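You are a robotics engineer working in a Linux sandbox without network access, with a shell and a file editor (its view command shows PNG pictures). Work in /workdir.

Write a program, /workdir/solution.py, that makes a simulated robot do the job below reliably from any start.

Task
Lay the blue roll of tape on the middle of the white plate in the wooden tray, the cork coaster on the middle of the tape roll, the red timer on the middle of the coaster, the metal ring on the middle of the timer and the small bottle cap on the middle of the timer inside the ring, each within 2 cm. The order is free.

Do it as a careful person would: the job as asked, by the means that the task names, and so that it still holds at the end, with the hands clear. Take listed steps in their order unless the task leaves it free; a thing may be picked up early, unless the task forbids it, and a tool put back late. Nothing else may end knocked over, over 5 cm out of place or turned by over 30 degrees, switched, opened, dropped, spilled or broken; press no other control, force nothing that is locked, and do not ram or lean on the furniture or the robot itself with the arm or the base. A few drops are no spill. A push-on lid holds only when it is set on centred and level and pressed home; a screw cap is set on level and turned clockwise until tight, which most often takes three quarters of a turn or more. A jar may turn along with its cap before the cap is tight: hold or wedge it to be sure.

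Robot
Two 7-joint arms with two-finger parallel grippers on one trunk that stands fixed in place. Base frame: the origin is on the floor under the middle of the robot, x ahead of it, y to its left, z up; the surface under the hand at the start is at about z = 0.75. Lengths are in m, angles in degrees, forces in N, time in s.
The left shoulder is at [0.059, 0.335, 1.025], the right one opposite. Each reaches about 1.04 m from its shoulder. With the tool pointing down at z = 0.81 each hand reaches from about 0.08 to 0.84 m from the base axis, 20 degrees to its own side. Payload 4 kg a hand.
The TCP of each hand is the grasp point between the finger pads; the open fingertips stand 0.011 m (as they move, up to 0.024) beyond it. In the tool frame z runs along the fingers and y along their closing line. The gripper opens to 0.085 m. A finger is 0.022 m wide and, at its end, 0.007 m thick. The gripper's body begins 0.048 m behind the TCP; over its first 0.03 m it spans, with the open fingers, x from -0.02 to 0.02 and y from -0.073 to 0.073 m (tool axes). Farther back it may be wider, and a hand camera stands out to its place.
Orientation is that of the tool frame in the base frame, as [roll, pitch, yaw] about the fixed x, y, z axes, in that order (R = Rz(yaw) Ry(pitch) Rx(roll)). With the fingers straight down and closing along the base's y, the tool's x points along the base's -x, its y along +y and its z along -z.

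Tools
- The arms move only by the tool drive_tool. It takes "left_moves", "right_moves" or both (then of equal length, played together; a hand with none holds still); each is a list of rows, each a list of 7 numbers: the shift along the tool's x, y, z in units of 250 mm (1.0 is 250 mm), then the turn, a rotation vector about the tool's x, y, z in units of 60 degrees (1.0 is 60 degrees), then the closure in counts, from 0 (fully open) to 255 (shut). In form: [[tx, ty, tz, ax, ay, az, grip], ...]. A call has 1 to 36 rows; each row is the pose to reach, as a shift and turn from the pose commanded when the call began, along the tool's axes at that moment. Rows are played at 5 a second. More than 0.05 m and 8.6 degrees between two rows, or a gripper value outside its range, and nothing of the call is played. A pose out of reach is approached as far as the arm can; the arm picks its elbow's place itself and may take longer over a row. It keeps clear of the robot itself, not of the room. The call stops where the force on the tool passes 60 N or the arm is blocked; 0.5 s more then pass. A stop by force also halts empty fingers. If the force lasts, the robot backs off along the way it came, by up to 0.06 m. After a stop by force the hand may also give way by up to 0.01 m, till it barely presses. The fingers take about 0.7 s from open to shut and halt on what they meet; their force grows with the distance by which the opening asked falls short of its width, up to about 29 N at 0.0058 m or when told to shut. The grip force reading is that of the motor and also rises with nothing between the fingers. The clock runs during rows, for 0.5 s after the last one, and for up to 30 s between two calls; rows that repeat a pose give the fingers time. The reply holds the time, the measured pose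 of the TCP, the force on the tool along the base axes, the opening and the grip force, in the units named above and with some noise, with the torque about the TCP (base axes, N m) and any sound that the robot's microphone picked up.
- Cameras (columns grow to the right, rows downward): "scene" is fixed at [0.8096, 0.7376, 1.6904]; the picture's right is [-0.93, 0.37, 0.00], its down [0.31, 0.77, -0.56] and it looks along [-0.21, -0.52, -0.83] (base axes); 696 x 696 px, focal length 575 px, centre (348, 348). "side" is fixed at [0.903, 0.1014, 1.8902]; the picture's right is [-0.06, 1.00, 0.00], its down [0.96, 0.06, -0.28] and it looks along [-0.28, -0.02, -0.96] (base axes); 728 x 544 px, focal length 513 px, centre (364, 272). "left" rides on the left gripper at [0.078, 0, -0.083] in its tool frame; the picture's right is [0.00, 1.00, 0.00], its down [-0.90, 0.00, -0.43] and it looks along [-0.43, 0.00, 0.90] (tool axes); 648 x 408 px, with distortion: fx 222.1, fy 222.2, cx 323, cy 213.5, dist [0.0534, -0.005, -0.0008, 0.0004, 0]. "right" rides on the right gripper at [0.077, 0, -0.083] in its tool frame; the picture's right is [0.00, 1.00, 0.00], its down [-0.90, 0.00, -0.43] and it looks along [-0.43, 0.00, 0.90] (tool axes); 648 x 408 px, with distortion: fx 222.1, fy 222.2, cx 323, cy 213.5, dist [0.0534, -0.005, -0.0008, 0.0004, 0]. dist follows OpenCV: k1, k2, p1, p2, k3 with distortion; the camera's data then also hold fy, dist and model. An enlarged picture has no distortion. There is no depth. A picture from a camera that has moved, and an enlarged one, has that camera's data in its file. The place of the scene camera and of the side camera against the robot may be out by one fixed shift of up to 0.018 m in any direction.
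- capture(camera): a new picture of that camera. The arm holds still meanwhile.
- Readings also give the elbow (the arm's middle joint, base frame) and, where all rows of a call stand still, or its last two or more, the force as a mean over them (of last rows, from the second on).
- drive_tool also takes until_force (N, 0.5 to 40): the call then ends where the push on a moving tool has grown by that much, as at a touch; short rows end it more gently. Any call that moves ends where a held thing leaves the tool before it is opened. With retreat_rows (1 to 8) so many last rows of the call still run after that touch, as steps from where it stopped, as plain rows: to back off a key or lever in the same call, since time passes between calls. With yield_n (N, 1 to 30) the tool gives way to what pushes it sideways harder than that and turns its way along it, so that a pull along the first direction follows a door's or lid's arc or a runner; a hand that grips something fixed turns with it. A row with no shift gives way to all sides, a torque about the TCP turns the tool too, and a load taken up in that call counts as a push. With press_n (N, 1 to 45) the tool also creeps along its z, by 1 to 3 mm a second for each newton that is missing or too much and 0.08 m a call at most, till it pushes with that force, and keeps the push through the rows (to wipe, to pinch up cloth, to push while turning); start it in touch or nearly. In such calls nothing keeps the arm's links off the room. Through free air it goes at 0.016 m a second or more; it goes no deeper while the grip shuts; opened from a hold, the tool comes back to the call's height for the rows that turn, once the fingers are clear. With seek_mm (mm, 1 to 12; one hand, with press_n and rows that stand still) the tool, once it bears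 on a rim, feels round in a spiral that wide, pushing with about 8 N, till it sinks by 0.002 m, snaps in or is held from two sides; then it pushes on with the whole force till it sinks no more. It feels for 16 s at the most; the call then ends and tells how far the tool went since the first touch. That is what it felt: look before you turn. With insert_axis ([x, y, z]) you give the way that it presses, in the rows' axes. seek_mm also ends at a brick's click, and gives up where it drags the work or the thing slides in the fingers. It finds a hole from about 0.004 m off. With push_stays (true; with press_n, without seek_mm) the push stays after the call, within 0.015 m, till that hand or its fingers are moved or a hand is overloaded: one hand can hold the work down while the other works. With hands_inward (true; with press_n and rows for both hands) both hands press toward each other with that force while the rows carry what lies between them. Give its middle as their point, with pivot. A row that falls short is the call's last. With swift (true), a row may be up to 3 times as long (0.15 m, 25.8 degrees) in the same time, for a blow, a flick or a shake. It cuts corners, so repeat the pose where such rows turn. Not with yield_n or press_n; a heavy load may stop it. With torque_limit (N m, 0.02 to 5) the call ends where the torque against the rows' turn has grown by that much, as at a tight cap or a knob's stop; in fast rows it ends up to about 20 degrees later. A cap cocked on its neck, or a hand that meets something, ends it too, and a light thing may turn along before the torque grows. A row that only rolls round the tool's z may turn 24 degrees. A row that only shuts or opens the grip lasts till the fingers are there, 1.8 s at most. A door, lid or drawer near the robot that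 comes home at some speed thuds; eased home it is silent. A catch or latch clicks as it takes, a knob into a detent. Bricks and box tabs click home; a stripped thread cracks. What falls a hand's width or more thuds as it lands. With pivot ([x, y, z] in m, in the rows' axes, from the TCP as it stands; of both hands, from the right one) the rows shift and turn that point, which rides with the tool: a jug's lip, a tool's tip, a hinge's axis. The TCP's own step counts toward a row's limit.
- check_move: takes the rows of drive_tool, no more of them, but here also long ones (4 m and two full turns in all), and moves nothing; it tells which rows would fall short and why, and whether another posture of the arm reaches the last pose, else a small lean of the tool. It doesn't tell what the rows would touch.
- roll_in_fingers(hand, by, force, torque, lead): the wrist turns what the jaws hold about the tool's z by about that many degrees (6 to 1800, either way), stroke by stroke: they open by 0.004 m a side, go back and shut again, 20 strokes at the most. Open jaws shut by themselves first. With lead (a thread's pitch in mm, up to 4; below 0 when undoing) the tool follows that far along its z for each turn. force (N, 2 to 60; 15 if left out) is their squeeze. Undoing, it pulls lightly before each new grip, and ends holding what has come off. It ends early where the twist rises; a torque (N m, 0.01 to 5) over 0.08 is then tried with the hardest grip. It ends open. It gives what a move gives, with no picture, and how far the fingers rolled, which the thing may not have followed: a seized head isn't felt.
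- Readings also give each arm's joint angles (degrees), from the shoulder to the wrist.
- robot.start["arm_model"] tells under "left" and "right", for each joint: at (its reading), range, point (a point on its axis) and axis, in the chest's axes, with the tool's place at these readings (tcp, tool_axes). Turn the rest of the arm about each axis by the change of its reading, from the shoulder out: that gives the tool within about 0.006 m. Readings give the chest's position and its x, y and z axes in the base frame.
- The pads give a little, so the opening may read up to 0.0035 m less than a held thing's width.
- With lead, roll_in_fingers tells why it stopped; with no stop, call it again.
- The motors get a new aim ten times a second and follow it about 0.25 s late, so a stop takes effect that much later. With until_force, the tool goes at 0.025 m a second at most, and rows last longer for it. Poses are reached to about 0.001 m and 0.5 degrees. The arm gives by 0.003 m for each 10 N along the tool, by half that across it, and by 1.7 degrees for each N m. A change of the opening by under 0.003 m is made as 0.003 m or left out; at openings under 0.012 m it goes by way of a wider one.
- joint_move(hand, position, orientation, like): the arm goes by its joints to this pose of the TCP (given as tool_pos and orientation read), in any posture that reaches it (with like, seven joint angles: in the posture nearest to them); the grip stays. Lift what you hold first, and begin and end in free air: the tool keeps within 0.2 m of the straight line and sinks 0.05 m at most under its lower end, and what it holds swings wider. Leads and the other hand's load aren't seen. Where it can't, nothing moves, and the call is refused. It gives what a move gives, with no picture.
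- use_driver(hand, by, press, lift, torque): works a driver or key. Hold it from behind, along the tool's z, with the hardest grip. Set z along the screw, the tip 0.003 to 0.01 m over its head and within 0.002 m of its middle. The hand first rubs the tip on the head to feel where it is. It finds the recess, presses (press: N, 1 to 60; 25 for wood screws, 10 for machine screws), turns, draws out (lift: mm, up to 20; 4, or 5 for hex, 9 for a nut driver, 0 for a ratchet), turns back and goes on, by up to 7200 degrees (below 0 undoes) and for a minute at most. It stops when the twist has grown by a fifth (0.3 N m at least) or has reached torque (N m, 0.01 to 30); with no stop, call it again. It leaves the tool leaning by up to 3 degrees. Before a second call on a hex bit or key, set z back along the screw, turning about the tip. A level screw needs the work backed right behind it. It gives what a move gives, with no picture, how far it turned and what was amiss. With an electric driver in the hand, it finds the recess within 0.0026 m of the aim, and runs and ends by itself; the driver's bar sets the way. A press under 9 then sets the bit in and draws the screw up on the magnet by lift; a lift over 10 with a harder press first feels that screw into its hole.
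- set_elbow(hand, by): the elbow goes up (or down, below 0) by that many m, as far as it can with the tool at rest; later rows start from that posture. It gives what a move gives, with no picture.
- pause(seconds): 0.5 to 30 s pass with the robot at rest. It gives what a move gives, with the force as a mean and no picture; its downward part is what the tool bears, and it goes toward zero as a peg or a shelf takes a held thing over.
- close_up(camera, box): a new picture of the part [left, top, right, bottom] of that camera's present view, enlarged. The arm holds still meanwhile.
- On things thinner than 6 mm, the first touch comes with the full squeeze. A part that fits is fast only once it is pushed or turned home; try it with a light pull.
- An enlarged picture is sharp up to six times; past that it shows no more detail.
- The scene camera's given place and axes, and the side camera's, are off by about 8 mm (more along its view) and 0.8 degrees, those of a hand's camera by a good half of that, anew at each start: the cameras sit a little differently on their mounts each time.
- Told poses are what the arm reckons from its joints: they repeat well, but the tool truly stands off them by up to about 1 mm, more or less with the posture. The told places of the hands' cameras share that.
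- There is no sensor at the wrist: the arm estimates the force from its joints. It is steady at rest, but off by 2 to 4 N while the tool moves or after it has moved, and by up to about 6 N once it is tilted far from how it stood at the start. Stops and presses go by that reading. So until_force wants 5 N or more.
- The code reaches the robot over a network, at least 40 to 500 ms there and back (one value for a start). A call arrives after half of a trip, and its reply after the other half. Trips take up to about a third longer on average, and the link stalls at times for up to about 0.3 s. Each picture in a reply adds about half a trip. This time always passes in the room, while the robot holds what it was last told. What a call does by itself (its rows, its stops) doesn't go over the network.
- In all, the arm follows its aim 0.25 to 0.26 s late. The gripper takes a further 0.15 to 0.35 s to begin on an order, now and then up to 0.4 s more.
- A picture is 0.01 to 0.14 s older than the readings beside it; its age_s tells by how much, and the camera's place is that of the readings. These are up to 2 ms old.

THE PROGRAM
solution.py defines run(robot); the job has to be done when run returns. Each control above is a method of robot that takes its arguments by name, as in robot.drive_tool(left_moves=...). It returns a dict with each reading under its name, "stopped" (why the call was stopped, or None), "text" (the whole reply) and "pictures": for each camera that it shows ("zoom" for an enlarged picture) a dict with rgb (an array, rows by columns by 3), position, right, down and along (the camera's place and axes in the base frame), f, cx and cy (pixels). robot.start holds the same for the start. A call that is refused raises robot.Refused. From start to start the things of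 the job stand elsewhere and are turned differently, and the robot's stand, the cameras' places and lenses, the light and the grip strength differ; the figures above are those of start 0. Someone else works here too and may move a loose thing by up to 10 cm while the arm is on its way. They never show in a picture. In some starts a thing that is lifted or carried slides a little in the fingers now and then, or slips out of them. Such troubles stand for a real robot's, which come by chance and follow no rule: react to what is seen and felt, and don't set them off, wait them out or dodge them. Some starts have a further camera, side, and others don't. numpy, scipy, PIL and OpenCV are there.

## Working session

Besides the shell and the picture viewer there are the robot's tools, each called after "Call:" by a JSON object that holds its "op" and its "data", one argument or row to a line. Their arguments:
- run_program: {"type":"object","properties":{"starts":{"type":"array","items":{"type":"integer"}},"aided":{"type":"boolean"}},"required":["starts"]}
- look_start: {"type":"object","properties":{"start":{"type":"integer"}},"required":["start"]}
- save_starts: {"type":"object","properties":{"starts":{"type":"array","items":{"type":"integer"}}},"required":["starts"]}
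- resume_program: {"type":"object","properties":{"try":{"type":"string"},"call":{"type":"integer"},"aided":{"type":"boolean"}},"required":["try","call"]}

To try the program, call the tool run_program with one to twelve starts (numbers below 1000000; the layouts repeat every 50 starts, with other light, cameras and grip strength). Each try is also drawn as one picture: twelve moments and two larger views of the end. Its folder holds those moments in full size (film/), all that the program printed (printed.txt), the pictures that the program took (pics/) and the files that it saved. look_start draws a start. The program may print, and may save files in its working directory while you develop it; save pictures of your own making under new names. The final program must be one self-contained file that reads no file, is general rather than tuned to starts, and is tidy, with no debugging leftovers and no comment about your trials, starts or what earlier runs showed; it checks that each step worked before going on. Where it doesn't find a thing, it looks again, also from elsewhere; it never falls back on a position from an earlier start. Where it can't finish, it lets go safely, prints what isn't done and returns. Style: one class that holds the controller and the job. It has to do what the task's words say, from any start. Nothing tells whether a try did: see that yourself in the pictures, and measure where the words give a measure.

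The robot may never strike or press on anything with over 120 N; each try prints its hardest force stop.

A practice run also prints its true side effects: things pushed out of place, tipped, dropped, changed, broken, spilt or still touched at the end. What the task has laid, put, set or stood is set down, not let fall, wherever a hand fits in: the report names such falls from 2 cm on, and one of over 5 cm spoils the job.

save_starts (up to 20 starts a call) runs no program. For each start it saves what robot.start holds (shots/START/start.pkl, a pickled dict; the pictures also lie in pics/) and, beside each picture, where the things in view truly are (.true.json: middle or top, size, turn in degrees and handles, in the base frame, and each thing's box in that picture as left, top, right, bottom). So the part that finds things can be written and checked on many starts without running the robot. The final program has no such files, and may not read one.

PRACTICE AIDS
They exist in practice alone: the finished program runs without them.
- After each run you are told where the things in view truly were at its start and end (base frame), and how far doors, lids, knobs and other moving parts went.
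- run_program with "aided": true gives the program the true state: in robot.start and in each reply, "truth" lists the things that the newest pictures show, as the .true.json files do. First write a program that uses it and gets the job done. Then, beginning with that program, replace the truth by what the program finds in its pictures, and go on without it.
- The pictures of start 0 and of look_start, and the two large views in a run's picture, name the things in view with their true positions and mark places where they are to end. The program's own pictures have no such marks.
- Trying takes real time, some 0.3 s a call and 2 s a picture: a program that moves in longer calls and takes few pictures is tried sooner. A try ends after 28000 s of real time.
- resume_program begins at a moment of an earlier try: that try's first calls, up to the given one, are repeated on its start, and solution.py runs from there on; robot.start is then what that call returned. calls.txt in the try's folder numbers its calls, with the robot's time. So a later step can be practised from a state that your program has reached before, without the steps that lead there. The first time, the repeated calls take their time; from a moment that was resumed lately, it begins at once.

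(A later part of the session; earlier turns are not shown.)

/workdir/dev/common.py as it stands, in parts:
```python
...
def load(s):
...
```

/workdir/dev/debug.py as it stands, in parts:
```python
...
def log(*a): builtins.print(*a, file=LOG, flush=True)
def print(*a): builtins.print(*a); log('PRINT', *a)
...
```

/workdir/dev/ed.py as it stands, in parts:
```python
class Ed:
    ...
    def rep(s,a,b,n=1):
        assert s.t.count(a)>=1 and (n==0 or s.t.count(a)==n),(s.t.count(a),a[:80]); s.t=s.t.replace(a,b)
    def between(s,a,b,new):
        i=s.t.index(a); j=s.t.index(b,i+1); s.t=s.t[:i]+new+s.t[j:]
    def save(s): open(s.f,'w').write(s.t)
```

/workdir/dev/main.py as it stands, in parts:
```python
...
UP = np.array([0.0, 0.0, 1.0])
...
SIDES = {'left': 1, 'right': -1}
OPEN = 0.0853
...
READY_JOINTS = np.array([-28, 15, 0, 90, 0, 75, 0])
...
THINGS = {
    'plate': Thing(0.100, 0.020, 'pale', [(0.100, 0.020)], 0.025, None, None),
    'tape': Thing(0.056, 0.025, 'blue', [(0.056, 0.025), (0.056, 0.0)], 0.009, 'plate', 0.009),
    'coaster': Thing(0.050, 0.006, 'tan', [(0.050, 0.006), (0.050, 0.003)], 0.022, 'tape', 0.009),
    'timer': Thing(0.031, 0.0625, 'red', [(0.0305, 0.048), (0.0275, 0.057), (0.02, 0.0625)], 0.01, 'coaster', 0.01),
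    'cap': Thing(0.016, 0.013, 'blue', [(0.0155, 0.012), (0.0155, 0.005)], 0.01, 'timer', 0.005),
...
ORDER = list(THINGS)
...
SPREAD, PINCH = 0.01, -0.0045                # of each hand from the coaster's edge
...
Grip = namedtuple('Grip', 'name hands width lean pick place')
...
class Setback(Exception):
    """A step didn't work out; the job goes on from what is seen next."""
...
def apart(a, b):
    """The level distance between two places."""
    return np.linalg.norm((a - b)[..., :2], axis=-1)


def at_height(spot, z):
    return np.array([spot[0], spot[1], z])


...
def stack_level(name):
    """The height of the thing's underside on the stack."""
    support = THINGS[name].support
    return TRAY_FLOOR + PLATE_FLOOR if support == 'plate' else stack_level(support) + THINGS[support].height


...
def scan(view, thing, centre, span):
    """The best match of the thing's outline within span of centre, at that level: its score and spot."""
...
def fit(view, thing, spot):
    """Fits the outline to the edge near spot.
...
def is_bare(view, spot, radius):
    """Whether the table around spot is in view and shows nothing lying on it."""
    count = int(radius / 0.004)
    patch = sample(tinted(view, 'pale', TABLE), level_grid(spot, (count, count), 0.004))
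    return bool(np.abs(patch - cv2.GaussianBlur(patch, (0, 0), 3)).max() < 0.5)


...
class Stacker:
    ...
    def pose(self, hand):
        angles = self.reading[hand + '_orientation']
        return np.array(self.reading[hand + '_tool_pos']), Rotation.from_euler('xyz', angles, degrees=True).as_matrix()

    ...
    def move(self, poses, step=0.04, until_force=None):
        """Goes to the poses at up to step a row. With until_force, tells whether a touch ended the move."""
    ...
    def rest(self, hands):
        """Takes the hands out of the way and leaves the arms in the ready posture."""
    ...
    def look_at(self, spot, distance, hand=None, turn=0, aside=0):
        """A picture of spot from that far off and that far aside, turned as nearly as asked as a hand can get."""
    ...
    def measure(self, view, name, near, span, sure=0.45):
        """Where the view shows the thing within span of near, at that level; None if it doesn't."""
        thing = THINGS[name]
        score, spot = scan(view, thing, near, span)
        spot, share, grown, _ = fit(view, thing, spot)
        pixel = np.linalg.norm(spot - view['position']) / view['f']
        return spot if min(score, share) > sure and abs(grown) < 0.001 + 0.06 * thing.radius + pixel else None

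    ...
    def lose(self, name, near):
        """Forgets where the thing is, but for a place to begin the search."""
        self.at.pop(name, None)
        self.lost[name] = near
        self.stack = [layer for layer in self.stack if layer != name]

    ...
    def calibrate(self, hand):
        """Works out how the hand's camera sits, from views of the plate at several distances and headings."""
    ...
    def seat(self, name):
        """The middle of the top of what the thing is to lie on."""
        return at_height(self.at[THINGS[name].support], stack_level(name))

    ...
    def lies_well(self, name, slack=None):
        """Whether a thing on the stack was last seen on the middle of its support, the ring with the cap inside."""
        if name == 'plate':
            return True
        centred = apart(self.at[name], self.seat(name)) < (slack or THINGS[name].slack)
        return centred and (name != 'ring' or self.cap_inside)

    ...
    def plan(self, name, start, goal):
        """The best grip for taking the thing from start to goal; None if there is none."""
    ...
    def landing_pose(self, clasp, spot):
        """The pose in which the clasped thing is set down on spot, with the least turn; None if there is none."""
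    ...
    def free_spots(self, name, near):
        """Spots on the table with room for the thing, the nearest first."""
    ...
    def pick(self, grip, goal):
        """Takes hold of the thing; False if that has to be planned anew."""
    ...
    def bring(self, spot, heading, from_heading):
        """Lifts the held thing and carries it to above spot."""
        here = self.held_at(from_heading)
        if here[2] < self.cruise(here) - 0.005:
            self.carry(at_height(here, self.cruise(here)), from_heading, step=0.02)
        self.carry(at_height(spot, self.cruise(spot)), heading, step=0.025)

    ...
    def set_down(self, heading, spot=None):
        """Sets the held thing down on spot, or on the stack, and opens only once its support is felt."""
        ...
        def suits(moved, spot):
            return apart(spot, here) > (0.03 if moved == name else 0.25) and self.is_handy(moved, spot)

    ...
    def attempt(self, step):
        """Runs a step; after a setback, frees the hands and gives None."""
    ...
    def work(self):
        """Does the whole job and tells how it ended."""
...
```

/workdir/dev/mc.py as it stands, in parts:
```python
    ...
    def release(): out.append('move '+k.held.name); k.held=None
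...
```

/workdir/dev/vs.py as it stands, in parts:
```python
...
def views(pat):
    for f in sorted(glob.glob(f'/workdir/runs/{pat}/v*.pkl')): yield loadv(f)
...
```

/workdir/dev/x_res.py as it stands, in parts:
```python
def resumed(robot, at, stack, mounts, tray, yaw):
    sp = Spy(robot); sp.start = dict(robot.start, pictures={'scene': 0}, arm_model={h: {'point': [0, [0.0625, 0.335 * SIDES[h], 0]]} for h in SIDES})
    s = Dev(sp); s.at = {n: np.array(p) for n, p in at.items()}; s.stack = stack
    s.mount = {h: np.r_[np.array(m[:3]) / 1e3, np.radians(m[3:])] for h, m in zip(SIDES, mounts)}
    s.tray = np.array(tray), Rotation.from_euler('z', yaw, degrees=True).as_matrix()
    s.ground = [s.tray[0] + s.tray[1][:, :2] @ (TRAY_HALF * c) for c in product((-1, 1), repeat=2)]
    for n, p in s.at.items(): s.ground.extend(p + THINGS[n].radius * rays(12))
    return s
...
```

View /workdir/dev/m41.png

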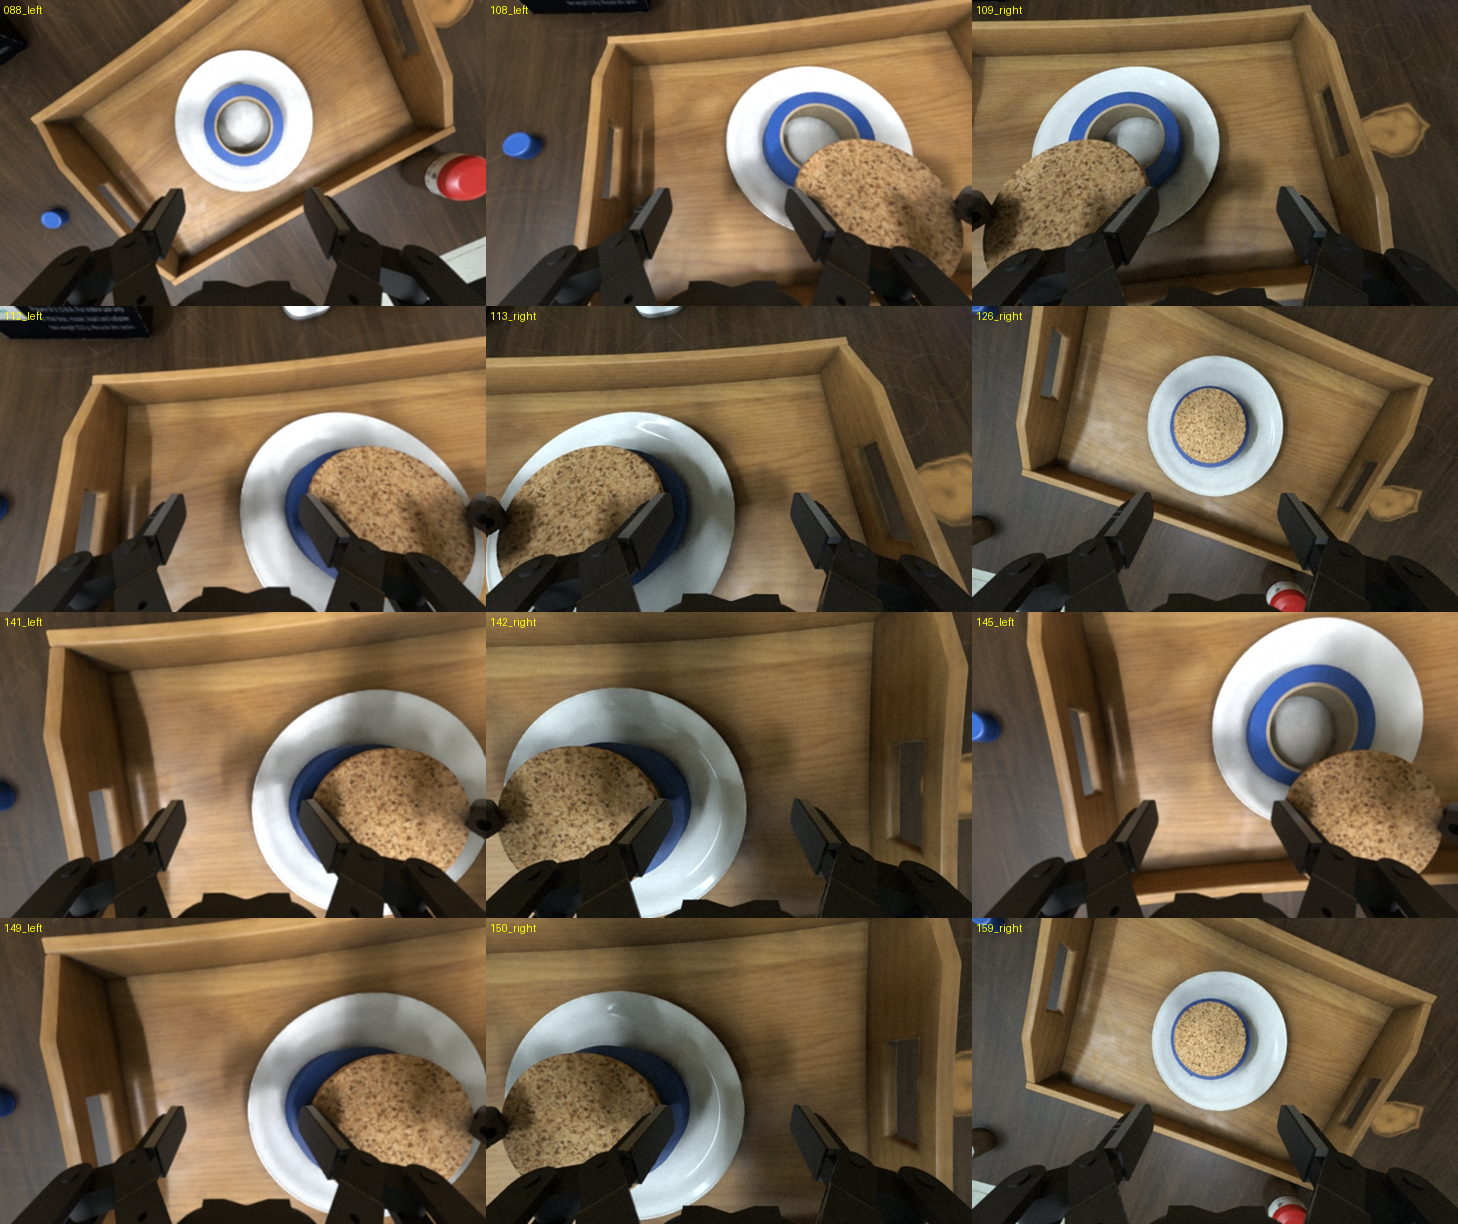

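```bash
cd /workdir && cat dev/mk.sh; cat > dev/x_rel.py <<'E'


def run(robot):
    s = Stacker.__new__(Stacker)
    s.robot = robot
    s.reading = dict(robot.start)
    s.aim = {hand: s.pose(hand) for hand in SIDES}
    s.opening = dict.fromkeys(SIDES, OPEN)

    def show(tag):
        r = robot.capture(camera='left')
        print(tag, [(t.get('name'), t.get('middle')) for t in r['truth'] if t.get('name') in ('masking tape', 'coaster') and t.get('middle')])
        for h in SIDES:
            print('   ', h, r[h + '_tool_pos'], r[h + '_orientation'], r[h + '_ft_force'], r[h + '_joint angles'])
    show('start')
    for k in range(4):
        s.move({hand: (s.aim[hand][0] - side * 0.004 * s.aim[hand][1][:, 1], s.aim[hand][1]) for hand, side in SIDES.items()}, step=0.003)
        show(f'spread {k}')
E
cat dev/main.py dev/x_rel.py > solution.py; grep -n "truth" dev/debug.py | head -5
```

```text
#!/bin/bash
# mk.sh [extra lines]  -> solution.py with development wrapper
cd /workdir; cat dev/main.py dev/debug.py > solution.py; for x in "$@"; do if [ -f "$x" ]; then cat "$x"; else echo "$x"; fi >> solution.py; done; python3 -c "import ast;ast.parse(open('solution.py').read())"
14:        for x in rep.get('truth') or []:
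```

Call:
{"op": "resume_program", "data": {
  "try": "031_start156",
  "call": 92,
  "aided": true
}}

```text
start 156: the program crashed; ended at 185 s after 1 calls; force stops 0; side effects: coaster is still touched; picture: runs/032_start156/film.png
truly, at the start (base frame, m): masking tape middle [0.48, 0.462, 0.762], turned -69.0 degrees; side plate top [0.73, -0.08, 0.765], turned -90.0 degrees; coaster middle [0.464, -0.425, 0.753], turned -122.0 degrees; kitchen timer middle [0.516, -0.289, 0.767], turned -94.0 degrees; coaster top [0.464, -0.425, 0.756], turned -122.0 degrees; napkin ring middle [0.434, 0.234, 0.764], turned 39.0 degrees; dial middle [0.516, -0.289, 0.798], turned to 0.0 degrees (shut 0.0, open 355.0); lid middle [0.77, 0.27, 0.756], turned -90.0 degrees; side plate middle [0.73, -0.08, 0.769], turned -90.0 degrees; wooden tray middle [0.73, -0.08, 0.781], turned -90.0 degrees
truly, at the end (base frame, m): masking tape middle [0.73, -0.08, 0.778], turned -99.0 degrees; side plate top [0.73, -0.08, 0.765], turned -90.0 degrees; coaster middle [0.732, -0.08, 0.794], turned -129.0 degrees; kitchen timer middle [0.516, -0.289, 0.767], turned -94.0 degrees; coaster top [0.732, -0.08, 0.797], turned -129.0 degrees; napkin ring middle [0.434, 0.234, 0.764], turned 39.0 degrees; dial middle [0.516, -0.289, 0.798], turned to 0.0 degrees (shut 0.0, open 355.0); lid middle [0.77, 0.27, 0.756], turned -90.0 degrees; side plate middle [0.73, -0.08, 0.769], turned -90.0 degrees; wooden tray middle [0.73, -0.08, 0.781], turned -90.0 degrees; artificial rose bunch middle [1.006, -0.125, 0.879], turned -90.0 degrees; flower pot middle [1.028, -0.102, 0.79], turned -78.0 degrees; slotted cardboard box middle [1.051, 0.204, 0.791], turned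 -92.0 degrees; marker pen middle [0.817, -0.553, 0.759], turned -110.0 degrees; box end flap middle [1.054, 0.295, 0.792], turned to 0.0 degrees (shut 0.0, open 90.0)
truly, parts that move: dial turns from 0 (shut) to 355 (open) degrees: 0 at the start, 0 to 0 on the way, 0 at the end; box end flap turns from 0 (shut) to 90 (open) degrees: 0 at the start, 0 to 0 on the way, 0 at the end
start []
Traceback (most recent call last):
  File "solution.py", line 1422, in run
    show('start')
    ~~~~^^^^^^^^^
  File "solution.py", line 1421, in show
    print('   ', h, r[h + '_tool_pos'], r[h + '_orientation'], r[h + '_ft_force'], r[h + '_joint angles'])
                    ~^^^^^^^^^^^^^^^^^
KeyError: 'left_tool_pos'
```

```bash
cd /workdir && sed -n 8,24p dev/debug.py; cat > dev/x_rel.py <<'E'


def run(robot):
    s = Stacker.__new__(Stacker)
    s.robot = robot
    s.reading = dict(robot.start)
    s.aim = {hand: s.pose(hand) for hand in SIDES}
    s.opening = dict.fromkeys(SIDES, OPEN)

    def show(tag):
        r = robot.capture(camera='left')
        print(tag, [str(t)[:110] for t in r['truth'] if 'masking tape' in str(t) or "coaster" in str(t)])
        r = s.reading
        for h in SIDES:
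            print('   ', h, r[h + '_tool_pos'], r[h + '_orientation'], r[h + '_ft_force'], r[h + '_joint angles'])
    show('start')
    for k in range(3):
        s.move({hand: (s.aim[hand][0] - side * 0.004 * s.aim[hand][1][:, 1], s.aim[hand][1]) for hand, side in SIDES.items()}, step=0.003)
        show(f'spread {k}')
E
cat dev/main.py dev/x_rel.py > solution.py
```

```text
def print(*a): builtins.print(*a); log('PRINT', *a)
TN = {'tape': 'masking tape', 'coaster': 'coaster', 'timer': 'kitchen timer', 'cap': 'lid', 'ring': 'napkin ring', 'plate': 'side plate_top'}
DZ = {'tape': -.0125, 'coaster': -.003, 'timer': -.017, 'cap': -.0065, 'ring': -.014, 'plate': -.006}
class Spy:
    def __init__(s, r): s._r = r; s.start = r.start; s.Refused = r.Refused; s.T = {}; s.n = 0; s.take(r.start)
    def take(s, rep):
        for x in rep.get('truth') or []:
            k = x['name'] + ('_top' if 'top' in x else '')
            if k in TN.values() or k in ('dial', 'wooden tray_top'): s.T[k] = x
        return rep
    def true(s, n):
        t = s.T.get(TN[n])
        return None if t is None else np.array(t.get('centre', t.get('top'))) + UP * DZ[n]
    def __getattr__(s, k):
        def f(**kw):
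            s.n += 1; rep = s.take(getattr(s._r, k)(**kw))
            if k == 'check_move' and 'every row is in reach' not in rep['text']: log('   CHECK', rep['text'][:400], list(rep))
```

Call:
{"op": "resume_program", "data": {
  "try": "031_start156",
  "call": 92,
  "aided": true
}}

```text
start 156: the program crashed; ended at 185 s after 1 calls; force stops 0; side effects: coaster is still touched; picture: runs/033_start156/film.png
truly, at the start (base frame, m): masking tape middle [0.48, 0.462, 0.762], turned -69.0 degrees; side plate top [0.73, -0.08, 0.765], turned -90.0 degrees; coaster middle [0.464, -0.425, 0.753], turned -122.0 degrees; kitchen timer middle [0.516, -0.289, 0.767], turned -94.0 degrees; coaster top [0.464, -0.425, 0.756], turned -122.0 degrees; napkin ring middle [0.434, 0.234, 0.764], turned 39.0 degrees; dial middle [0.516, -0.289, 0.798], turned to 0.0 degrees (shut 0.0, open 355.0); lid middle [0.77, 0.27, 0.756], turned -90.0 degrees; side plate middle [0.73, -0.08, 0.769], turned -90.0 degrees; wooden tray middle [0.73, -0.08, 0.781], turned -90.0 degrees
truly, at the end (base frame, m): masking tape middle [0.73, -0.08, 0.778], turned -99.0 degrees; side plate top [0.73, -0.08, 0.765], turned -90.0 degrees; coaster middle [0.732, -0.08, 0.794], turned -129.0 degrees; kitchen timer middle [0.516, -0.289, 0.767], turned -94.0 degrees; coaster top [0.732, -0.08, 0.797], turned -129.0 degrees; napkin ring middle [0.434, 0.234, 0.764], turned 39.0 degrees; dial middle [0.516, -0.289, 0.798], turned to 0.0 degrees (shut 0.0, open 355.0); lid middle [0.77, 0.27, 0.756], turned -90.0 degrees; side plate middle [0.73, -0.08, 0.769], turned -90.0 degrees; wooden tray middle [0.73, -0.08, 0.781], turned -90.0 degrees; artificial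 rose bunch middle [1.006, -0.125, 0.879], turned -90.0 degrees; flower pot middle [1.028, -0.102, 0.79], turned -78.0 degrees; slotted cardboard box middle [1.051, 0.204, 0.791], turned -92.0 degrees; marker pen middle [0.817, -0.553, 0.759], turned -110.0 degrees; box end flap middle [1.054, 0.295, 0.792], turned to 0.0 degrees (shut 0.0, open 90.0)
truly, parts that move: dial turns from 0 (shut) to 355 (open) degrees: 0 at the start, 0 to 0 on the way, 0 at the end; box end flap turns from 0 (shut) to 90 (open) degrees: 0 at the start, 0 to 0 on the way, 0 at the end
start ["{'name': 'masking tape', 'centre': [0.73, -0.08, 0.778], 'size': [0.112, 0.112, 0.025], 'yaw': -99.0, 'tilt': ", "{'name': 'coaster', 'centre': [0.732, -0.08, 0.794], 'size': [0.1, 0.1, 0.006], 'yaw': -129.0, 'tilt': 1, 'foo", "{'name': 'coaster', 'top': [0.732, -0.08, 0.797], 'size': [0.08, 0.08], 'yaw': -129.0}"]
    left [0.7411, 0.015, 0.8063] [-179.7, -40.3, -5.7] [1.4, 0.5, 2.7] [44.9, 56.7, 24.7, 81.0, -2.6, 9.1, -29.3]
    right [0.7222, -0.1747, 0.806] [180.0, -40.0, -5.2] [1.1, -2.2, 0.5] [36.6, 50.9, 26.1, 97.2, -147.0, 1.0, 115.7]
Traceback (most recent call last):
  File "solution.py", line 1425, in run
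    s.move({hand: (s.aim[hand][0] - side * 0.004 * s.aim[hand][1][:, 1], s.aim[hand][1]) for hand, side in SIDES.items()}, step=0.003)
    ~~~~~~^^^^^^^^^^^^^^^^^^^^^^^^^^^^^^^^^^^^^^^^^^^^^^^^^^^^^^^^^^^^^^^^^^^^^^^^^^^^^^^^^^^^^^^^^^^^^^^^^^^^^^^^^^^^^^^^^^^^^^^^^^^^
  File "solution.py", line 563, in move
    if until_force or max(map(self.stretch, marks[1:-1])) < 0.01:
                      ~~~^^^^^^^^^^^^^^^^^^^^^^^^^^^^^^^^
  File "solution.py", line 555, in stretch
    spans = [np.linalg.norm(p - WRIST * axes[:, 2] - self.shoulder[hand]) for hand, (p, axes) in poses.items()]
                                                     ^^^^^^^^^^^^^
AttributeError: 'Stacker' object has no attribute 'shoulder'
```

```bash
cd /workdir && cat > dev/x_rel.py <<'E'


def run(robot):
    s = Stacker.__new__(Stacker)
    s.robot = robot
    s.reading = dict(robot.start)
    s.aim = {hand: s.pose(hand) for hand in SIDES}
    s.opening = dict.fromkeys(SIDES, OPEN)
    s.stretch = lambda poses: -1

    def show(tag):
        r = robot.capture(camera='left')
        print(tag, [(t['centre'], t['tilt']) for t in r['truth'] if t['name'] in ('masking tape', 'coaster') and 'centre' in t])
        r = s.reading
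        for h in SIDES:
            print('   ', h, r[h + '_tool_pos'], r[h + '_orientation'], r[h + '_ft_force'])
    show('start')
    for k in range(3):
        s.move({hand: (s.aim[hand][0] - side * 0.004 * s.aim[hand][1][:, 1], s.aim[hand][1]) for hand, side in SIDES.items()}, step=0.003)
        show(f'spread {k}')
E
cat dev/main.py dev/x_rel.py > solution.py
```

```text
(no output)
```

Call:
{"op": "resume_program", "data": {
  "try": "031_start156",
  "call": 92,
  "aided": true
}}

```text
start 156: the program ran to its end; ended at 190 s after 7 calls; force stops 0; side effects: masking tape is still touched; picture: runs/034_start156/film.png
truly, at the start (base frame, m): masking tape middle [0.48, 0.462, 0.762], turned -69.0 degrees; side plate top [0.73, -0.08, 0.765], turned -90.0 degrees; coaster middle [0.464, -0.425, 0.753], turned -122.0 degrees; kitchen timer middle [0.516, -0.289, 0.767], turned -94.0 degrees; coaster top [0.464, -0.425, 0.756], turned -122.0 degrees; napkin ring middle [0.434, 0.234, 0.764], turned 39.0 degrees; dial middle [0.516, -0.289, 0.798], turned to 0.0 degrees (shut 0.0, open 355.0); lid middle [0.77, 0.27, 0.756], turned -90.0 degrees; side plate middle [0.73, -0.08, 0.769], turned -90.0 degrees; wooden tray middle [0.73, -0.08, 0.781], turned -90.0 degrees
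truly, at the end (base frame, m): masking tape middle [0.73, -0.074, 0.778], turned -99.0 degrees; side plate top [0.73, -0.08, 0.765], turned -90.0 degrees; coaster middle [0.732, -0.073, 0.793], turned -128.0 degrees; kitchen timer middle [0.516, -0.289, 0.767], turned -94.0 degrees; coaster top [0.732, -0.073, 0.796], turned -128.0 degrees; napkin ring middle [0.434, 0.234, 0.764], turned 39.0 degrees; dial middle [0.516, -0.289, 0.798], turned to 0.0 degrees (shut 0.0, open 355.0); lid middle [0.77, 0.27, 0.756], turned -90.0 degrees; side plate middle [0.73, -0.08, 0.769], turned -90.0 degrees; wooden tray middle [0.73, -0.08, 0.781], turned -90.0 degrees; artificial rose bunch middle [1.006, -0.125, 0.879], turned -90.0 degrees; flower pot middle [1.028, -0.102, 0.79], turned -78.0 degrees; slotted cardboard box middle [1.051, 0.204, 0.791], turned -92.0 degrees; marker pen middle [0.817, -0.553, 0.759], turned -110.0 degrees; box end flap middle [1.054, 0.295, 0.792], turned to 0.0 degrees (shut 0.0, open 90.0)
truly, parts that move: dial turns from 0 (shut) to 355 (open) degrees: 0 at the start, 0 to 0 on the way, 0 at the end; box end flap turns from 0 (shut) to 90 (open) degrees: 0 at the start, 0 to 0 on the way, 0 at the end
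start [([0.73, -0.08, 0.778], 0), ([0.732, -0.08, 0.794], 1)]
    left [0.7411, 0.015, 0.8063] [-179.7, -40.3, -5.7] [1.4, 0.5, 2.7]
    right [0.7222, -0.1747, 0.806] [180.0, -40.0, -5.2] [1.1, -2.2, 0.5]
spread 0 [([0.73, -0.08, 0.778], 0), ([0.732, -0.079, 0.794], 1)]
    left [0.7409, 0.0181, 0.8063] [-179.9, -40.3, -5.6] [0.8, -0.6, 2.8]
    right [0.7216, -0.1781, 0.8062] [180.0, -40.0, -5.2] [2.0, 0.2, -0.2]
spread 1 [([0.73, -0.078, 0.778], 0), ([0.732, -0.078, 0.793], 0)]
    left [0.7406, 0.021, 0.8066] [179.9, -40.3, -5.6] [0.9, -2.9, 2.3]
    right [0.7219, -0.1818, 0.8066] [-179.9, -40.0, -5.3] [2.2, 1.5, -0.2]
spread 2 [([0.73, -0.074, 0.778], 0), ([0.732, -0.073, 0.793], 0)]
    left [0.7409, 0.0257, 0.8066] [180.0, -40.2, -5.6] [0.7, -2.5, 2.1]
    right [0.7208, -0.1857, 0.8059] [-179.9, -40.0, -5.3] [1.8, 1.2, 0.8]
```

```bash
cd /workdir && cat > dev/x_rel2.py <<'E'


def run(robot):
    r = robot.start
    print(r['text'][:300], r['stopped'])
    for h in SIDES:
        print('   ', h, r[h + '_tool_pos'], r[h + '_orientation'], r[h + '_ft_force'], r[h + '_joint angles'])
    for k in range(2):
        try:
            r = robot.joint_move(hand='right', position=[0.4, -0.52, 1.03], orientation=[180, 0, 0], like=READY_JOINTS.tolist())
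            print('ok', r['right_joint angles'])
            break
        except robot.Refused as e:
            print('refused', e)
E
cat dev/main.py dev/x_rel2.py > solution.py
```

```text
(no output)
```

Call:
{"op": "resume_program", "data": {
  "try": "031_start156",
  "call": 95
}}

```text
start 156: the program ran to its end; ended at 206 s after 1 calls; force stops 0; side effects: none; picture: runs/035_start156/film.png
truly, at the start (base frame, m): masking tape middle [0.48, 0.462, 0.762], turned -69.0 degrees; side plate top [0.73, -0.08, 0.765], turned -90.0 degrees; coaster middle [0.464, -0.425, 0.753], turned -122.0 degrees; kitchen timer middle [0.516, -0.289, 0.767], turned -94.0 degrees; coaster top [0.464, -0.425, 0.756], turned -122.0 degrees; napkin ring middle [0.434, 0.234, 0.764], turned 39.0 degrees; dial middle [0.516, -0.289, 0.798], turned to 0.0 degrees (shut 0.0, open 355.0); lid middle [0.77, 0.27, 0.756], turned -90.0 degrees; side plate middle [0.73, -0.08, 0.769], turned -90.0 degrees; wooden tray middle [0.73, -0.08, 0.781], turned -90.0 degrees
truly, at the end (base frame, m): masking tape middle [0.731, -0.071, 0.778], turned -99.0 degrees; side plate top [0.73, -0.08, 0.765], turned -90.0 degrees; coaster middle [0.733, -0.071, 0.793], turned -128.0 degrees; kitchen timer middle [0.516, -0.289, 0.767], turned -94.0 degrees; coaster top [0.733, -0.071, 0.796], turned -128.0 degrees; napkin ring middle [0.434, 0.234, 0.764], turned 39.0 degrees; dial middle [0.516, -0.289, 0.798], turned to 0.0 degrees (shut 0.0, open 355.0); lid middle [0.77, 0.27, 0.756], turned -90.0 degrees
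truly, parts that move: dial turns from 0 (shut) to 355 (open) degrees: 0 at the start, 0 to 0 on the way, 0 at the end; box end flap turns from 0 (shut) to 90 (open) degrees: 0 at the start, 0 to 0 on the way, 0 at the end
clock: 195.1
left_tool_pos: [0.3997, 0.519, 1.0307]
left_orientation: [180.0, 0.0, 0.0]
left_ft_force: [-1.0, 0.6, -1.1]
left_wrist_torque: [-0.28, 0.04, 0.04]
left_grip_width: 0.085
left_gripper_force: 0.0
left_joint angles: [-10.6, 12.4, 23.2, 96.2, -5.0, 72.5, 34.9]
left_elbow: [0.1499, 0.3531, 1 None
    left [0.3997, 0.519, 1.0307] [180.0, 0.0, 0.0] [-1.0, 0.6, -1.1] [-10.6, 12.4, 23.2, 96.2, -5.0, 72.5, 34.9]
    right [0.3982, -0.5193, 1.0283] [180.0, -0.2, -0.3] [1.0, -1.5, 1.1] [-79.9, 44.6, -95.9, 94.6, -135.7, -90.6, 162.1]
ok [-47.1, 13.6, -21.9, 95.1, 5.1, 72.1, 24.2]
```

```bash
cd /workdir/dev && cat ed.py && python3 - <<'E'
from ed import Ed
e=Ed()
e.rep('''        """Lets go of the held thing and takes the hands up."""
        grip, self.held = self.held, None
        if grip.name == 'coaster':
            self.move({hand: (self.aim[hand][0] - side * (SPREAD - PINCH) * self.aim[hand][1][:, 1], self.aim[hand][1])
                       for hand, side in grip.hands.items()}, step=0.003)
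''','''        """Lets go of the held thing and takes the hands up; two hands rise as they part, so as to drag nothing."""
        grip, self.held = self.held, None
        if grip.name == 'coaster':
            away = {hand: (SPREAD - PINCH) * (UP / 2 - side * self.aim[hand][1][:, 1]) for hand, side in SIDES.items()}
            self.move({hand: (self.aim[hand][0] + away[hand], self.aim[hand][1]) for hand in away}, step=0.003)
''')
e.rep('''        thing = THINGS[name]
        score, spot = scan(view, thing, near, span)
        spot, share, grown, _ = fit(view, thing, spot)
''','''        covered = name in self.stack[1:-1]
        thing = THINGS[name]._replace(depth=0.004) if covered else THINGS[name]
        score, spot = scan(view, thing, near, span)
        spot, share, grown, _ = fit(view, thing, spot)
''')
e.rep('''            if spot is not None:
                self.at[name] = spot
                break
            self.lose(name, self.at[name])
''','''            if spot is not None:
                self.at[name] = spot
            elif name == self.stack[-1]:
                self.lose(name, self.at[name])
''')
e.save()
E
cat > q10.py <<'E'
"""Covered layers: measured offsets against the top layer in all inspection views."""
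import sys, glob, json, re, numpy as np, cv2
from multiprocessing import Pool
from PIL import Image
import main as m
class S(m.Stacker):
    def __init__(s): s.stack=['plate']; s.at={}
def one(d):
    out=[]
    for f in sorted(glob.glob(d+'/pics/*_left.json')+glob.glob(d+'/pics/*_right.json')):
        j=json.load(open(f))
        if 'position' not in j: continue
        p=np.array(j['position']); 
        if not 0.99<p[2]<1.16: continue
        v=dict(j); v['position']=p; v['axes']=np.column_stack([j['right'],j['down'],j['along']]); v['hidden']=[]
        v['rgb']=np.array(Image.open(f[:-5]+'.png').convert('RGB'))
        # an inspection looks straight down from 0.22 m
        sight=v['axes']@np.array([0,np.sin(np.radians(10.5))*-1,np.cos(np.radians(10.5))])
        s=S()
        plate=s.measure(v,'plate',np.array([p[0],p[1],m.TRAY_FLOOR]),0.06)
        if plate is None or m.apart(plate,p)>0.03: continue
        s.at['plate']=plate
        top=None
        for k,n in enumerate(m.ORDER[1:],1):
            if abs(p[2]-(m.stack_level(n)+m.THINGS[n].height+0.24))<0.004: top=k
        if top is None: continue
        s.stack=m.ORDER[:top+1]
        for n in s.stack[1:]: s.at[n]=m.at_height(plate,m.stack_level(n))
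        res={}
        for n in s.stack[:0:-1]:
            res[n]=s.measure(v,n,s.seat(n),m.THINGS[m.THINGS[n].support].radius)
        if res[s.stack[-1]] is None: continue
        out.append((f,s.stack[-1],{n:(None if r is None else (r-plate)[:2]) for n,r in res.items()}))
    return out
if __name__=='__main__':
    ds=[d for a in sys.argv[1:] for d in sorted(glob.glob(f'/workdir/runs/{a}_start*'))]
    with Pool(4) as P: R=sum(P.map(one,ds),[])
    import pickle; pickle.dump(R,open('/tmp/q10.pkl','wb'))
    for top in m.ORDER[2:]:
        for n in m.ORDER[1:m.ORDER.index(top)]:
            rows=[r for r in R if r[1]==top]
            sup=m.ORDER[m.ORDER.index(n)+1]
            got=[(np.linalg.norm(r[2][n]-r[2][sup]),r[0]) for r in rows if r[2][n] is not None and r[2][sup] is not None]
            e=np.array([g[0] for g in got])*1000
            print(top,n,len(rows),'seen',sum(r[2][n] is not None for r in rows),'off next: med %.1f max %.1f'%(np.median(e),e.max()) if len(e) else '', max(got)[1][14:] if got else '')
E
nproc; time python3 q10.py 024 025 026 029 030 031
```

```text
class Ed:
    def __init__(s,f='main.py'): s.f=f; s.t=open(f).read()
    def rep(s,a,b,n=1):
        assert s.t.count(a)>=1 and (n==0 or s.t.count(a)==n),(s.t.count(a),a[:80]); s.t=s.t.replace(a,b)
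    def between(s,a,b,new):
        i=s.t.index(a); j=s.t.index(b,i+1); s.t=s.t[:i]+new+s.t[j:]
    def save(s): open(s.f,'w').write(s.t)
2
coaster tape 78 seen 57 off next: med 0.6 max 1.7 024_start109/pics/126_right.json
timer tape 84 seen 57 off next: med 0.5 max 2.0 025_start113/pics/446_right.json
timer coaster 84 seen 84 off next: med 2.0 max 4.2 024_start101/pics/154_right.json
cap tape 67 seen 42 off next: med 0.5 max 1.8 025_start113/pics/463_right.json
cap coaster 67 seen 67 off next: med 1.5 max 4.0 024_start101/pics/282_right.json
cap timer 67 seen 67 off next: med 1.2 max 9.0 025_start113/pics/415_right.json
ring tape 57 seen 39 off next: med 0.4 max 1.4 030_start40/pics/258_left.json
ring coaster 57 seen 57 off next: med 3.1 max 6.8 029_start134/pics/193_left.json
ring timer 57 seen 57 off next: med 2.8 max 5.0 031_start158/pics/194_left.json
ring cap 57 seen 57 off next: med 0.5 max 3.1 031_start191/pics/312_right.json
real	0m41.900s
user	0m55.677s
sys	0m22.278s
```

```bash
cd /workdir/dev && python3 - <<'E'
from ed import Ed
e=Ed()
e.rep('''    step, band = (0.001, 0.003) if thing.tint == 'rim' else (0.002, max(0.004, thing.radius ** 2))
''','''    band = min(max(0.004, thing.radius ** 2), thing.depth)
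    step = 0.001 if band < 0.004 else 0.002
''')
e.rep("_replace(depth=0.004)","_replace(depth=0.002)")
e.save()
E
sed -i 's/Pool(4)/Pool(2)/' q10.py; time python3 q10.py 024 025 026 029 030 031
```

```text
coaster tape 78 seen 77 off next: med 0.6 max 1.8 024_start106/pics/122_right.json
timer tape 84 seen 80 off next: med 0.5 max 2.0 025_start113/pics/446_right.json
timer coaster 84 seen 84 off next: med 2.0 max 4.2 024_start101/pics/154_right.json
cap tape 67 seen 63 off next: med 0.5 max 1.8 025_start113/pics/463_right.json
cap coaster 67 seen 67 off next: med 1.5 max 4.0 024_start101/pics/282_right.json
cap timer 67 seen 67 off next: med 1.2 max 9.0 025_start113/pics/415_right.json
ring tape 57 seen 54 off next: med 0.4 max 1.5 024_start106/pics/192_left.json
ring coaster 57 seen 57 off next: med 2.0 max 5.6 029_start133/pics/214_left.json
ring timer 57 seen 57 off next: med 0.5 max 4.4 029_start132/pics/342_right.json
ring cap 57 seen 57 off next: med 0.5 max 3.1 031_start191/pics/312_right.json
real	0m42.215s
user	0m57.412s
sys	0m20.688s
```

```bash
cd /workdir/dev && python3 - <<'E'
from ed import Ed
e=Ed()
e.rep('''    def is_handy(self, name, spot):
''','''    def bare_spot(self, name, near, suits):
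        """The nearest free spot that suits and is seen to be bare; None if there is none."""
        view = None
        for spot in filter(suits, self.free_spots(name, near)):
            if view is None or apart(view['position'], spot) > 0.15:
                view = self.look_at(spot, 0.3)
            if is_bare(view, spot, THINGS[name].radius + 0.01):
                return spot
        return None

    def is_handy(self, name, spot):
''')
e.between('''        radius, view = THINGS[name].radius, None
''','''        self.tried.append((clasp, middle))
''','''
        def serves(place):
            clear = apart(place, middle) > 2 * THINGS[name].radius + 0.05
            return clear and self.landing_pose(clasp, place) and suits(name, place)

        if clasp is None or (spot := self.bare_spot(name, middle, serves)) is None:
            return None
        (hand,), (position, axes), landing = clasp.hands, clasp.pose, self.landing_pose(clasp, spot)
''')
e.rep('''    def put_back(self):
''','''    def take_off(self, name):
        """Takes the top of the stack to the table, to get at what lies under it."""
        here = self.at[name]
        spot = self.bare_spot(name, here, lambda place: self.plan(name, here, place) and self.is_handy(name, place))
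        if spot is None:
            raise Setback(f'there is no place for the {name}')
        grip = self.plan(name, here, spot)
        if self.pick(grip, spot):
            self.bring(spot, grip.place, grip.pick)
            self.set_down(grip.place, spot)

    def put_back(self):
''')
e.rep('''        name = self.stack[-1]
        if self.lies_well(name):
''','''        *layers, name = self.stack
        if not all(self.lies_well(layer, COVERED_SLACK) for layer in layers):
            self.take_off(name)
            return True
        if self.lies_well(name):
''')
e.rep('''TOLERANCE = 0.02
''','''TOLERANCE = 0.02
COVERED_SLACK = 0.014                        # a thing that others lie on is laid again if it is this far off
''')
e.rep('''        """Where the view shows the thing within span of near, at that level; None if it doesn't."""
''','''        """Where the view shows the thing within span of near, at that level; None if it doesn't.

        Of a thing that others lie on, only the edge has to show.
        """
''')
e.save()
E
awk 'length>120' main.py; python3 -m pyflakes main.py 2>/dev/null; cat x_res.py | head -60; sed -n 24,80p debug.py
```

```text
def resumed(robot, at, stack, mounts, tray, yaw):
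    sp = Spy(robot); sp.start = dict(robot.start, pictures={'scene': 0}, arm_model={h: {'point': [0, [0.0625, 0.335 * SIDES[h], 0]]} for h in SIDES})
    s = Dev(sp); s.at = {n: np.array(p) for n, p in at.items()}; s.stack = stack
    s.mount = {h: np.r_[np.array(m[:3]) / 1e3, np.radians(m[3:])] for h, m in zip(SIDES, mounts)}
    s.tray = np.array(tray), Rotation.from_euler('z', yaw, degrees=True).as_matrix()
    s.ground = [s.tray[0] + s.tray[1][:, :2] @ (TRAY_HALF * c) for c in product((-1, 1), repeat=2)]
    for n, p in s.at.items(): s.ground.extend(p + THINGS[n].radius * rays(12))
    return s
def run(robot):
    try:
        if robot.start['clock'] < 300:
            s = resumed(robot, {'plate': [0.7303, -0.1735, 0.759], 'tape': [0.7296, -0.1727, 0.765], 'ring': [0.5049, -0.018, 0.75], 'coaster': [0.4963, -0.1018, 0.75], 'cap': [0.7669, 0.1755, 0.75], 'timer': [0.5069, -0.4347, 0.75]}, ['plate', 'tape'],
                        [[2.6793, -1.2337, -2.0292, 0.0583, -0.133, -0.2139], [-2.0731, -6.405, -11.4631, 0.0848, -0.082, -0.0183]], [0.7311, -0.1728, 0.75], 0.5)
            s.ground.extend([[.393, .235 + .056, .75], [.393 - .056, .235, .75], [.424 - .05, -.165, .75]]); s.ground = [np.array(g) for g in s.ground]
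            s.busy = set(SIDES)
        else:
            s = resumed(robot, {'plate': [0.7294, -0.1597, 0.759], 'cap': [0.7296, -0.1586, 0.8585], 'coaster': [0.7306, -0.1593, 0.79], 'timer': [0.7297, -0.1594, 0.796], 'tape': [0.729, -0.1591, 0.765], 'ring': [0.4729, 0.1403, 0.75]}, ['plate', 'tape', 'coaster', 'timer', 'cap'],
                        [[-4.9799, -2.9254, 9.3978, 0.1229, -0.1885, -0.0447], [2.4601, 2.787, -2.7724, -0.2784, 0.0792, 0.0084]], [0.7315, -0.1605, 0.75], -0.5)
            s.busy = {'left'}; s.opening['left'] = .034; hd = heading_of(s.aim['left'][1]); s.held = Grip('ring', {'left': 0}, .046, 30, 5, hd)
            s.bring(s.target('ring'), hd, hd); s.set_down(hd); s.stack.append('ring')
        s.origins = np.array(list(s.at.values())); s.work()
    except Exception: log(traceback.format_exc()); raise
            if k == 'check_move' and 'every row is in reach' not in rep['text']: log('   CHECK', rep['text'][:400], list(rep))
            elif k not in ('capture', 'check_move'):
                extra = [l for l in rep['text'].splitlines() if not l.startswith(('left_', 'right_', 'clock', 'chest', 'stopped')) and 'joints allow' not in l]
                hs = [h for h in SIDES if h + '_moves' in kw or kw.get('hand') == h]
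                who = [f.name for f in traceback.extract_stack()[-5:-1] if f.name not in ('move', 'f', 'g')][-2:]
                log(f"  #{s.n} {rep['clock']:.0f}", '/'.join(who), *[f"{h[0]} {rep[h+'_tool_pos']} J{[round(a) for a in rep[h+'_joint angles']]} F{rep[h+'_ft_force']} w{rep[h+'_grip_width']}" for h in hs], (rep['stopped'] or '')[:120], extra or '')
            return rep
        return f
_seek, _bare = seek, is_bare
def seek(*a): r = _seek(*a); log('     seek %.2f' % r[0], r[1], r[2]); return r
def is_bare(*a): r = _bare(*a); log('     bare', r, a[1]); return r
class Dev(Stacker):
    CHEAT = False
    nview = 0
    def view(s, camera):
        v = super().view(camera); s.nview += 1; v['id'] = s.nview
        v['who'] = '/'.join(f.name for f in traceback.extract_stack()[-4:-1] if f.name[0] != '<' and f.name != 'g')
        d = {k: x for k, x in v.items() if k != 'tints'}
        d.update(camera=camera, T={n: s.robot.true(n) for n in TN}, tilt={n: s.robot.T.get(TN[n], {}).get('tilt') for n in TN}, at=dict(s.at), held=s.held and s.held.name, stack=list(s.stack),
                 pose=s.pose(camera) if camera in SIDES else None, width=s.reading.get(camera + '_grip_width'))
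        if isinstance(s.held, Grip) and s.robot.true(s.held.name) is not None:
            h = next(iter(s.held.hands)); ax = s.pose(h)[1]; hd = np.degrees(np.arctan2(ax[0, 1], -ax[1, 1]))
            log('   HELD', s.held.name, ((s.robot.true(s.held.name) - s.held_at(hd)) @ (stance(hd, 0) * [1, -1, -1]) * 1e3).round(1), 'tilt', d['tilt'][s.held.name])
        pickle.dump(d, open(f'v{s.nview:03d}.pkl', 'wb'))
        return v
    def measure(s, view, name, near, span, sure=0.45):
        got = super().measure(view, name, near, span, sure)
        score, spot = scan(view, THINGS[name], near, span); spot, share, grown, _ = fit(view, THINGS[name], spot)
        t = s.robot.true(name); e = None if t is None else (spot - t) * 1e3
        if ('note' not in ''.join(f.name for f in traceback.extract_stack()[-4:])) or (got is not None and (t is None or apart(got, t) > .005)):
            log(f"     v{view['id']} {view['who']} {name} {'ok' if got is not None else 'NO'} sc {score:.2f} sh {share:.2f} gr {grown*1e3:.1f}", spot.round(4) if e is None else 'err %.1f %.1f %.1f' % tuple(e), 'tilt', s.robot.T.get(TN[name], {}).get('tilt'))
        if s.CHEAT and t is not None and np.max(span) < .13 and name != 'plate':
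            ok = np.all(np.abs(t - near)[:2] < span + .003) and abs(t[2] - near[2]) < .012
            if ok != (got is not None) or (ok and apart(got, t) > .004):
                if ok and apart(t, view['position']) > .15 and got is None: return None
                log('     CHEAT', name, ok); return at_height(t, near[2]) if ok else None
        return got
    def calibrate(s, hand):
        super().calibrate(hand); t = s.robot.true('plate')
        log('CAL', hand, s.mount[hand][:3] * 1e3, np.degrees(s.mount[hand][3:]), None if t is None else (s.at['plate'] - t) * 1e3)
    def survey(s):
        super().survey(); log('SURVEY', s.at, 'tray', s.tray[0], np.degrees(np.arctan2(s.tray[1][1, 0], s.tray[1][0, 0])))
    def pick(s, grip, goal):
        log('PICK', grip.name, grip.hands, grip.lean, round(grip.pick), round(grip.place), s.at[grip.name], goal); return super().pick(grip, goal)
    def sight(s, name, near, span):
        r = super().sight(name, near, span); t = s.robot.true(name)
        if t is not None: t = t - UP * DZ[name]
        log('SIGHT', name, near.round(2), round(span, 2), '-> %.2f' % r[0], r[1].round(3), r[2].round(2), 'true', t, s.robot.T.get(TN[name], {}).get('tilt'), 'err', None if t is None else (1e3 * (r[1] - r[2] * .014 * (name == 'timer') - t)).round(0)); return r
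    def traces(s, name):
        r = super().traces(name); t = s.robot.true(name); log('TRACES', name, [round(1e3 * apart(x, t)) for x in r]); return r
    def plan_clasp(s, name, middle, axis):
        c = super().plan_clasp(name, middle, axis)
        if c: A = c.pose[1]; log('CLASP', name, c.hands, c.width, c.opening, 'head %.0f lean %.0f roll %.0f' % (heading_of(A), np.degrees(np.arctan2(A[2,0], -A[2,2])), np.degrees(np.arcsin(A[2,1]))), c.pose[0], 'land', c.landing)
        else: log('CLASP none', name, middle, axis)
        return c
    DROP = {}
    def bring(s, spot, heading, from_heading):
```

```bash
cd /workdir && python3 - <<'E'
t=open('dev/x_res.py').read()
head=t[:t.index('def run(robot):')]
open('dev/x_res2.py','w').write(head+'''def run(robot):
    try:
        late = robot.start['clock'] > 200
        y = -0.065 if late else -0.08
        s = resumed(robot, {'plate': [0.73, -0.08, 0.759], 'tape': [0.73, -0.08, 0.765], 'ring': [0.434, 0.234, 0.75], 'coaster': [0.731, y, 0.79], 'cap': [0.77, 0.27, 0.75], 'timer': [0.516, -0.289, 0.75]}, ['plate', 'tape', 'coaster'],
                    [[0] * 6] * 2, [0.73, -0.08, 0.75], 0)
        s.ground = [np.array(g) for g in s.ground + [[.48, .51, .75], [.42, .46, .75], [.46, -.47, .75], [.41, -.425, .75]]]
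        s.busy = set(SIDES)
        if not late:
            s.held = Grip('coaster', SIDES, OPEN, 40, 0, 0); s.release()
            print([(t['name'], t['centre']) for t in robot.capture(camera='left')['truth'] if t['name'] in ('masking tape', 'coaster') and 'centre' in t])
            return
        s.attempt(lambda: s.rest(s.busy))
        for h in SIDES: s.calibrate(h)
        s.origins = np.array(list(s.at.values())); s.work()
    except Exception: log(traceback.format_exc()); raise
''')
E
dev/mk.sh dev/x_res2.py
```

```text
(no output)
```

Call:
{"op": "resume_program", "data": {
  "try": "031_start156",
  "call": 92,
  "aided": true
}}

```text
start 156: the program ran to its end; ended at 190 s after 3 calls; force stops 0; side effects: none; picture: runs/036_start156/film.png
truly, at the start (base frame, m): masking tape middle [0.48, 0.462, 0.762], turned -69.0 degrees; side plate top [0.73, -0.08, 0.765], turned -90.0 degrees; coaster middle [0.464, -0.425, 0.753], turned -122.0 degrees; kitchen timer middle [0.516, -0.289, 0.767], turned -94.0 degrees; coaster top [0.464, -0.425, 0.756], turned -122.0 degrees; napkin ring middle [0.434, 0.234, 0.764], turned 39.0 degrees; dial middle [0.516, -0.289, 0.798], turned to 0.0 degrees (shut 0.0, open 355.0); lid middle [0.77, 0.27, 0.756], turned -90.0 degrees; side plate middle [0.73, -0.08, 0.769], turned -90.0 degrees; wooden tray middle [0.73, -0.08, 0.781], turned -90.0 degrees
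truly, at the end (base frame, m): masking tape middle [0.73, -0.08, 0.778], turned -99.0 degrees; side plate top [0.73, -0.08, 0.765], turned -90.0 degrees; coaster middle [0.731, -0.079, 0.793], turned -129.0 degrees; kitchen timer middle [0.516, -0.289, 0.767], turned -94.0 degrees; coaster top [0.731, -0.079, 0.796], turned -129.0 degrees; napkin ring middle [0.434, 0.234, 0.764], turned 39.0 degrees; dial middle [0.516, -0.289, 0.798], turned to 0.0 degrees (shut 0.0, open 355.0); lid middle [0.77, 0.27, 0.756], turned -90.0 degrees; side plate middle [0.73, -0.08, 0.769], turned -90.0 degrees; wooden tray middle [0.73, -0.08, 0.781], turned -90.0 degrees; artificial rose bunch middle [1.006, -0.125, 0.879], turned -90.0 degrees; flower pot middle [1.028, -0.102, 0.79], turned -78.0 degrees; slotted cardboard box middle [1.051, 0.204, 0.791], turned -92.0 degrees; napkin holder middle [1.03, -0.4, 0.789], turned -82.0 degrees; marker pen middle [0.817, -0.553, 0.759], turned -110.0 degrees; box end flap middle [1.054, 0.295, 0.792], turned to 0.0 degrees (shut 0.0, open 90.0)
truly, parts that move: dial turns from 0 (shut) to 355 (open) degrees: 0 at the start, 0 to 0 on the way, 0 at the end; box end flap turns from 0 (shut) to 90 (open) degrees: 0 at the start, 0 to 0 on the way, 0 at the end
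[('masking tape', [0.73, -0.08, 0.778]), ('coaster', [0.731, -0.079, 0.793])]
```

Call:
{"op": "resume_program", "data": {
  "try": "031_start156",
  "call": 126,
  "aided": true
}}

```text
start 156: the program ran to its end; ended at 589 s after 175 calls; force stops 0; side effects: none; picture: runs/037_start156/film.png
truly, at the start (base frame, m): masking tape middle [0.48, 0.462, 0.762], turned -69.0 degrees; side plate top [0.73, -0.08, 0.765], turned -90.0 degrees; coaster middle [0.464, -0.425, 0.753], turned -122.0 degrees; kitchen timer middle [0.516, -0.289, 0.767], turned -94.0 degrees; coaster top [0.464, -0.425, 0.756], turned -122.0 degrees; napkin ring middle [0.434, 0.234, 0.764], turned 39.0 degrees; dial middle [0.516, -0.289, 0.798], turned to 0.0 degrees (shut 0.0, open 355.0); lid middle [0.77, 0.27, 0.756], turned -90.0 degrees; side plate middle [0.73, -0.08, 0.769], turned -90.0 degrees; wooden tray middle [0.73, -0.08, 0.781], turned -90.0 degrees
truly, at the end (base frame, m): masking tape middle [0.729, -0.08, 0.778], turned -100.0 degrees; side plate top [0.73, -0.079, 0.765], turned -90.0 degrees; coaster middle [0.729, -0.079, 0.793], turned -141.0 degrees; kitchen timer middle [0.727, -0.081, 0.813], turned -79.0 degrees; coaster top [0.729, -0.079, 0.796], turned -141.0 degrees; napkin ring middle [0.727, -0.079, 0.872], turned 82.0 degrees; dial middle [0.727, -0.081, 0.844], turned to 0.0 degrees (shut 0.0, open 355.0); lid middle [0.727, -0.08, 0.865], turned -116.0 degrees
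truly, parts that move: dial turns from 0 (shut) to 355 (open) degrees: 0 at the start, 0 to 0 on the way, 0 at the end; box end flap turns from 0 (shut) to 90 (open) degrees: 0 at the start, 0 to 0 on the way, 0 at the end
The stack is complete.
```

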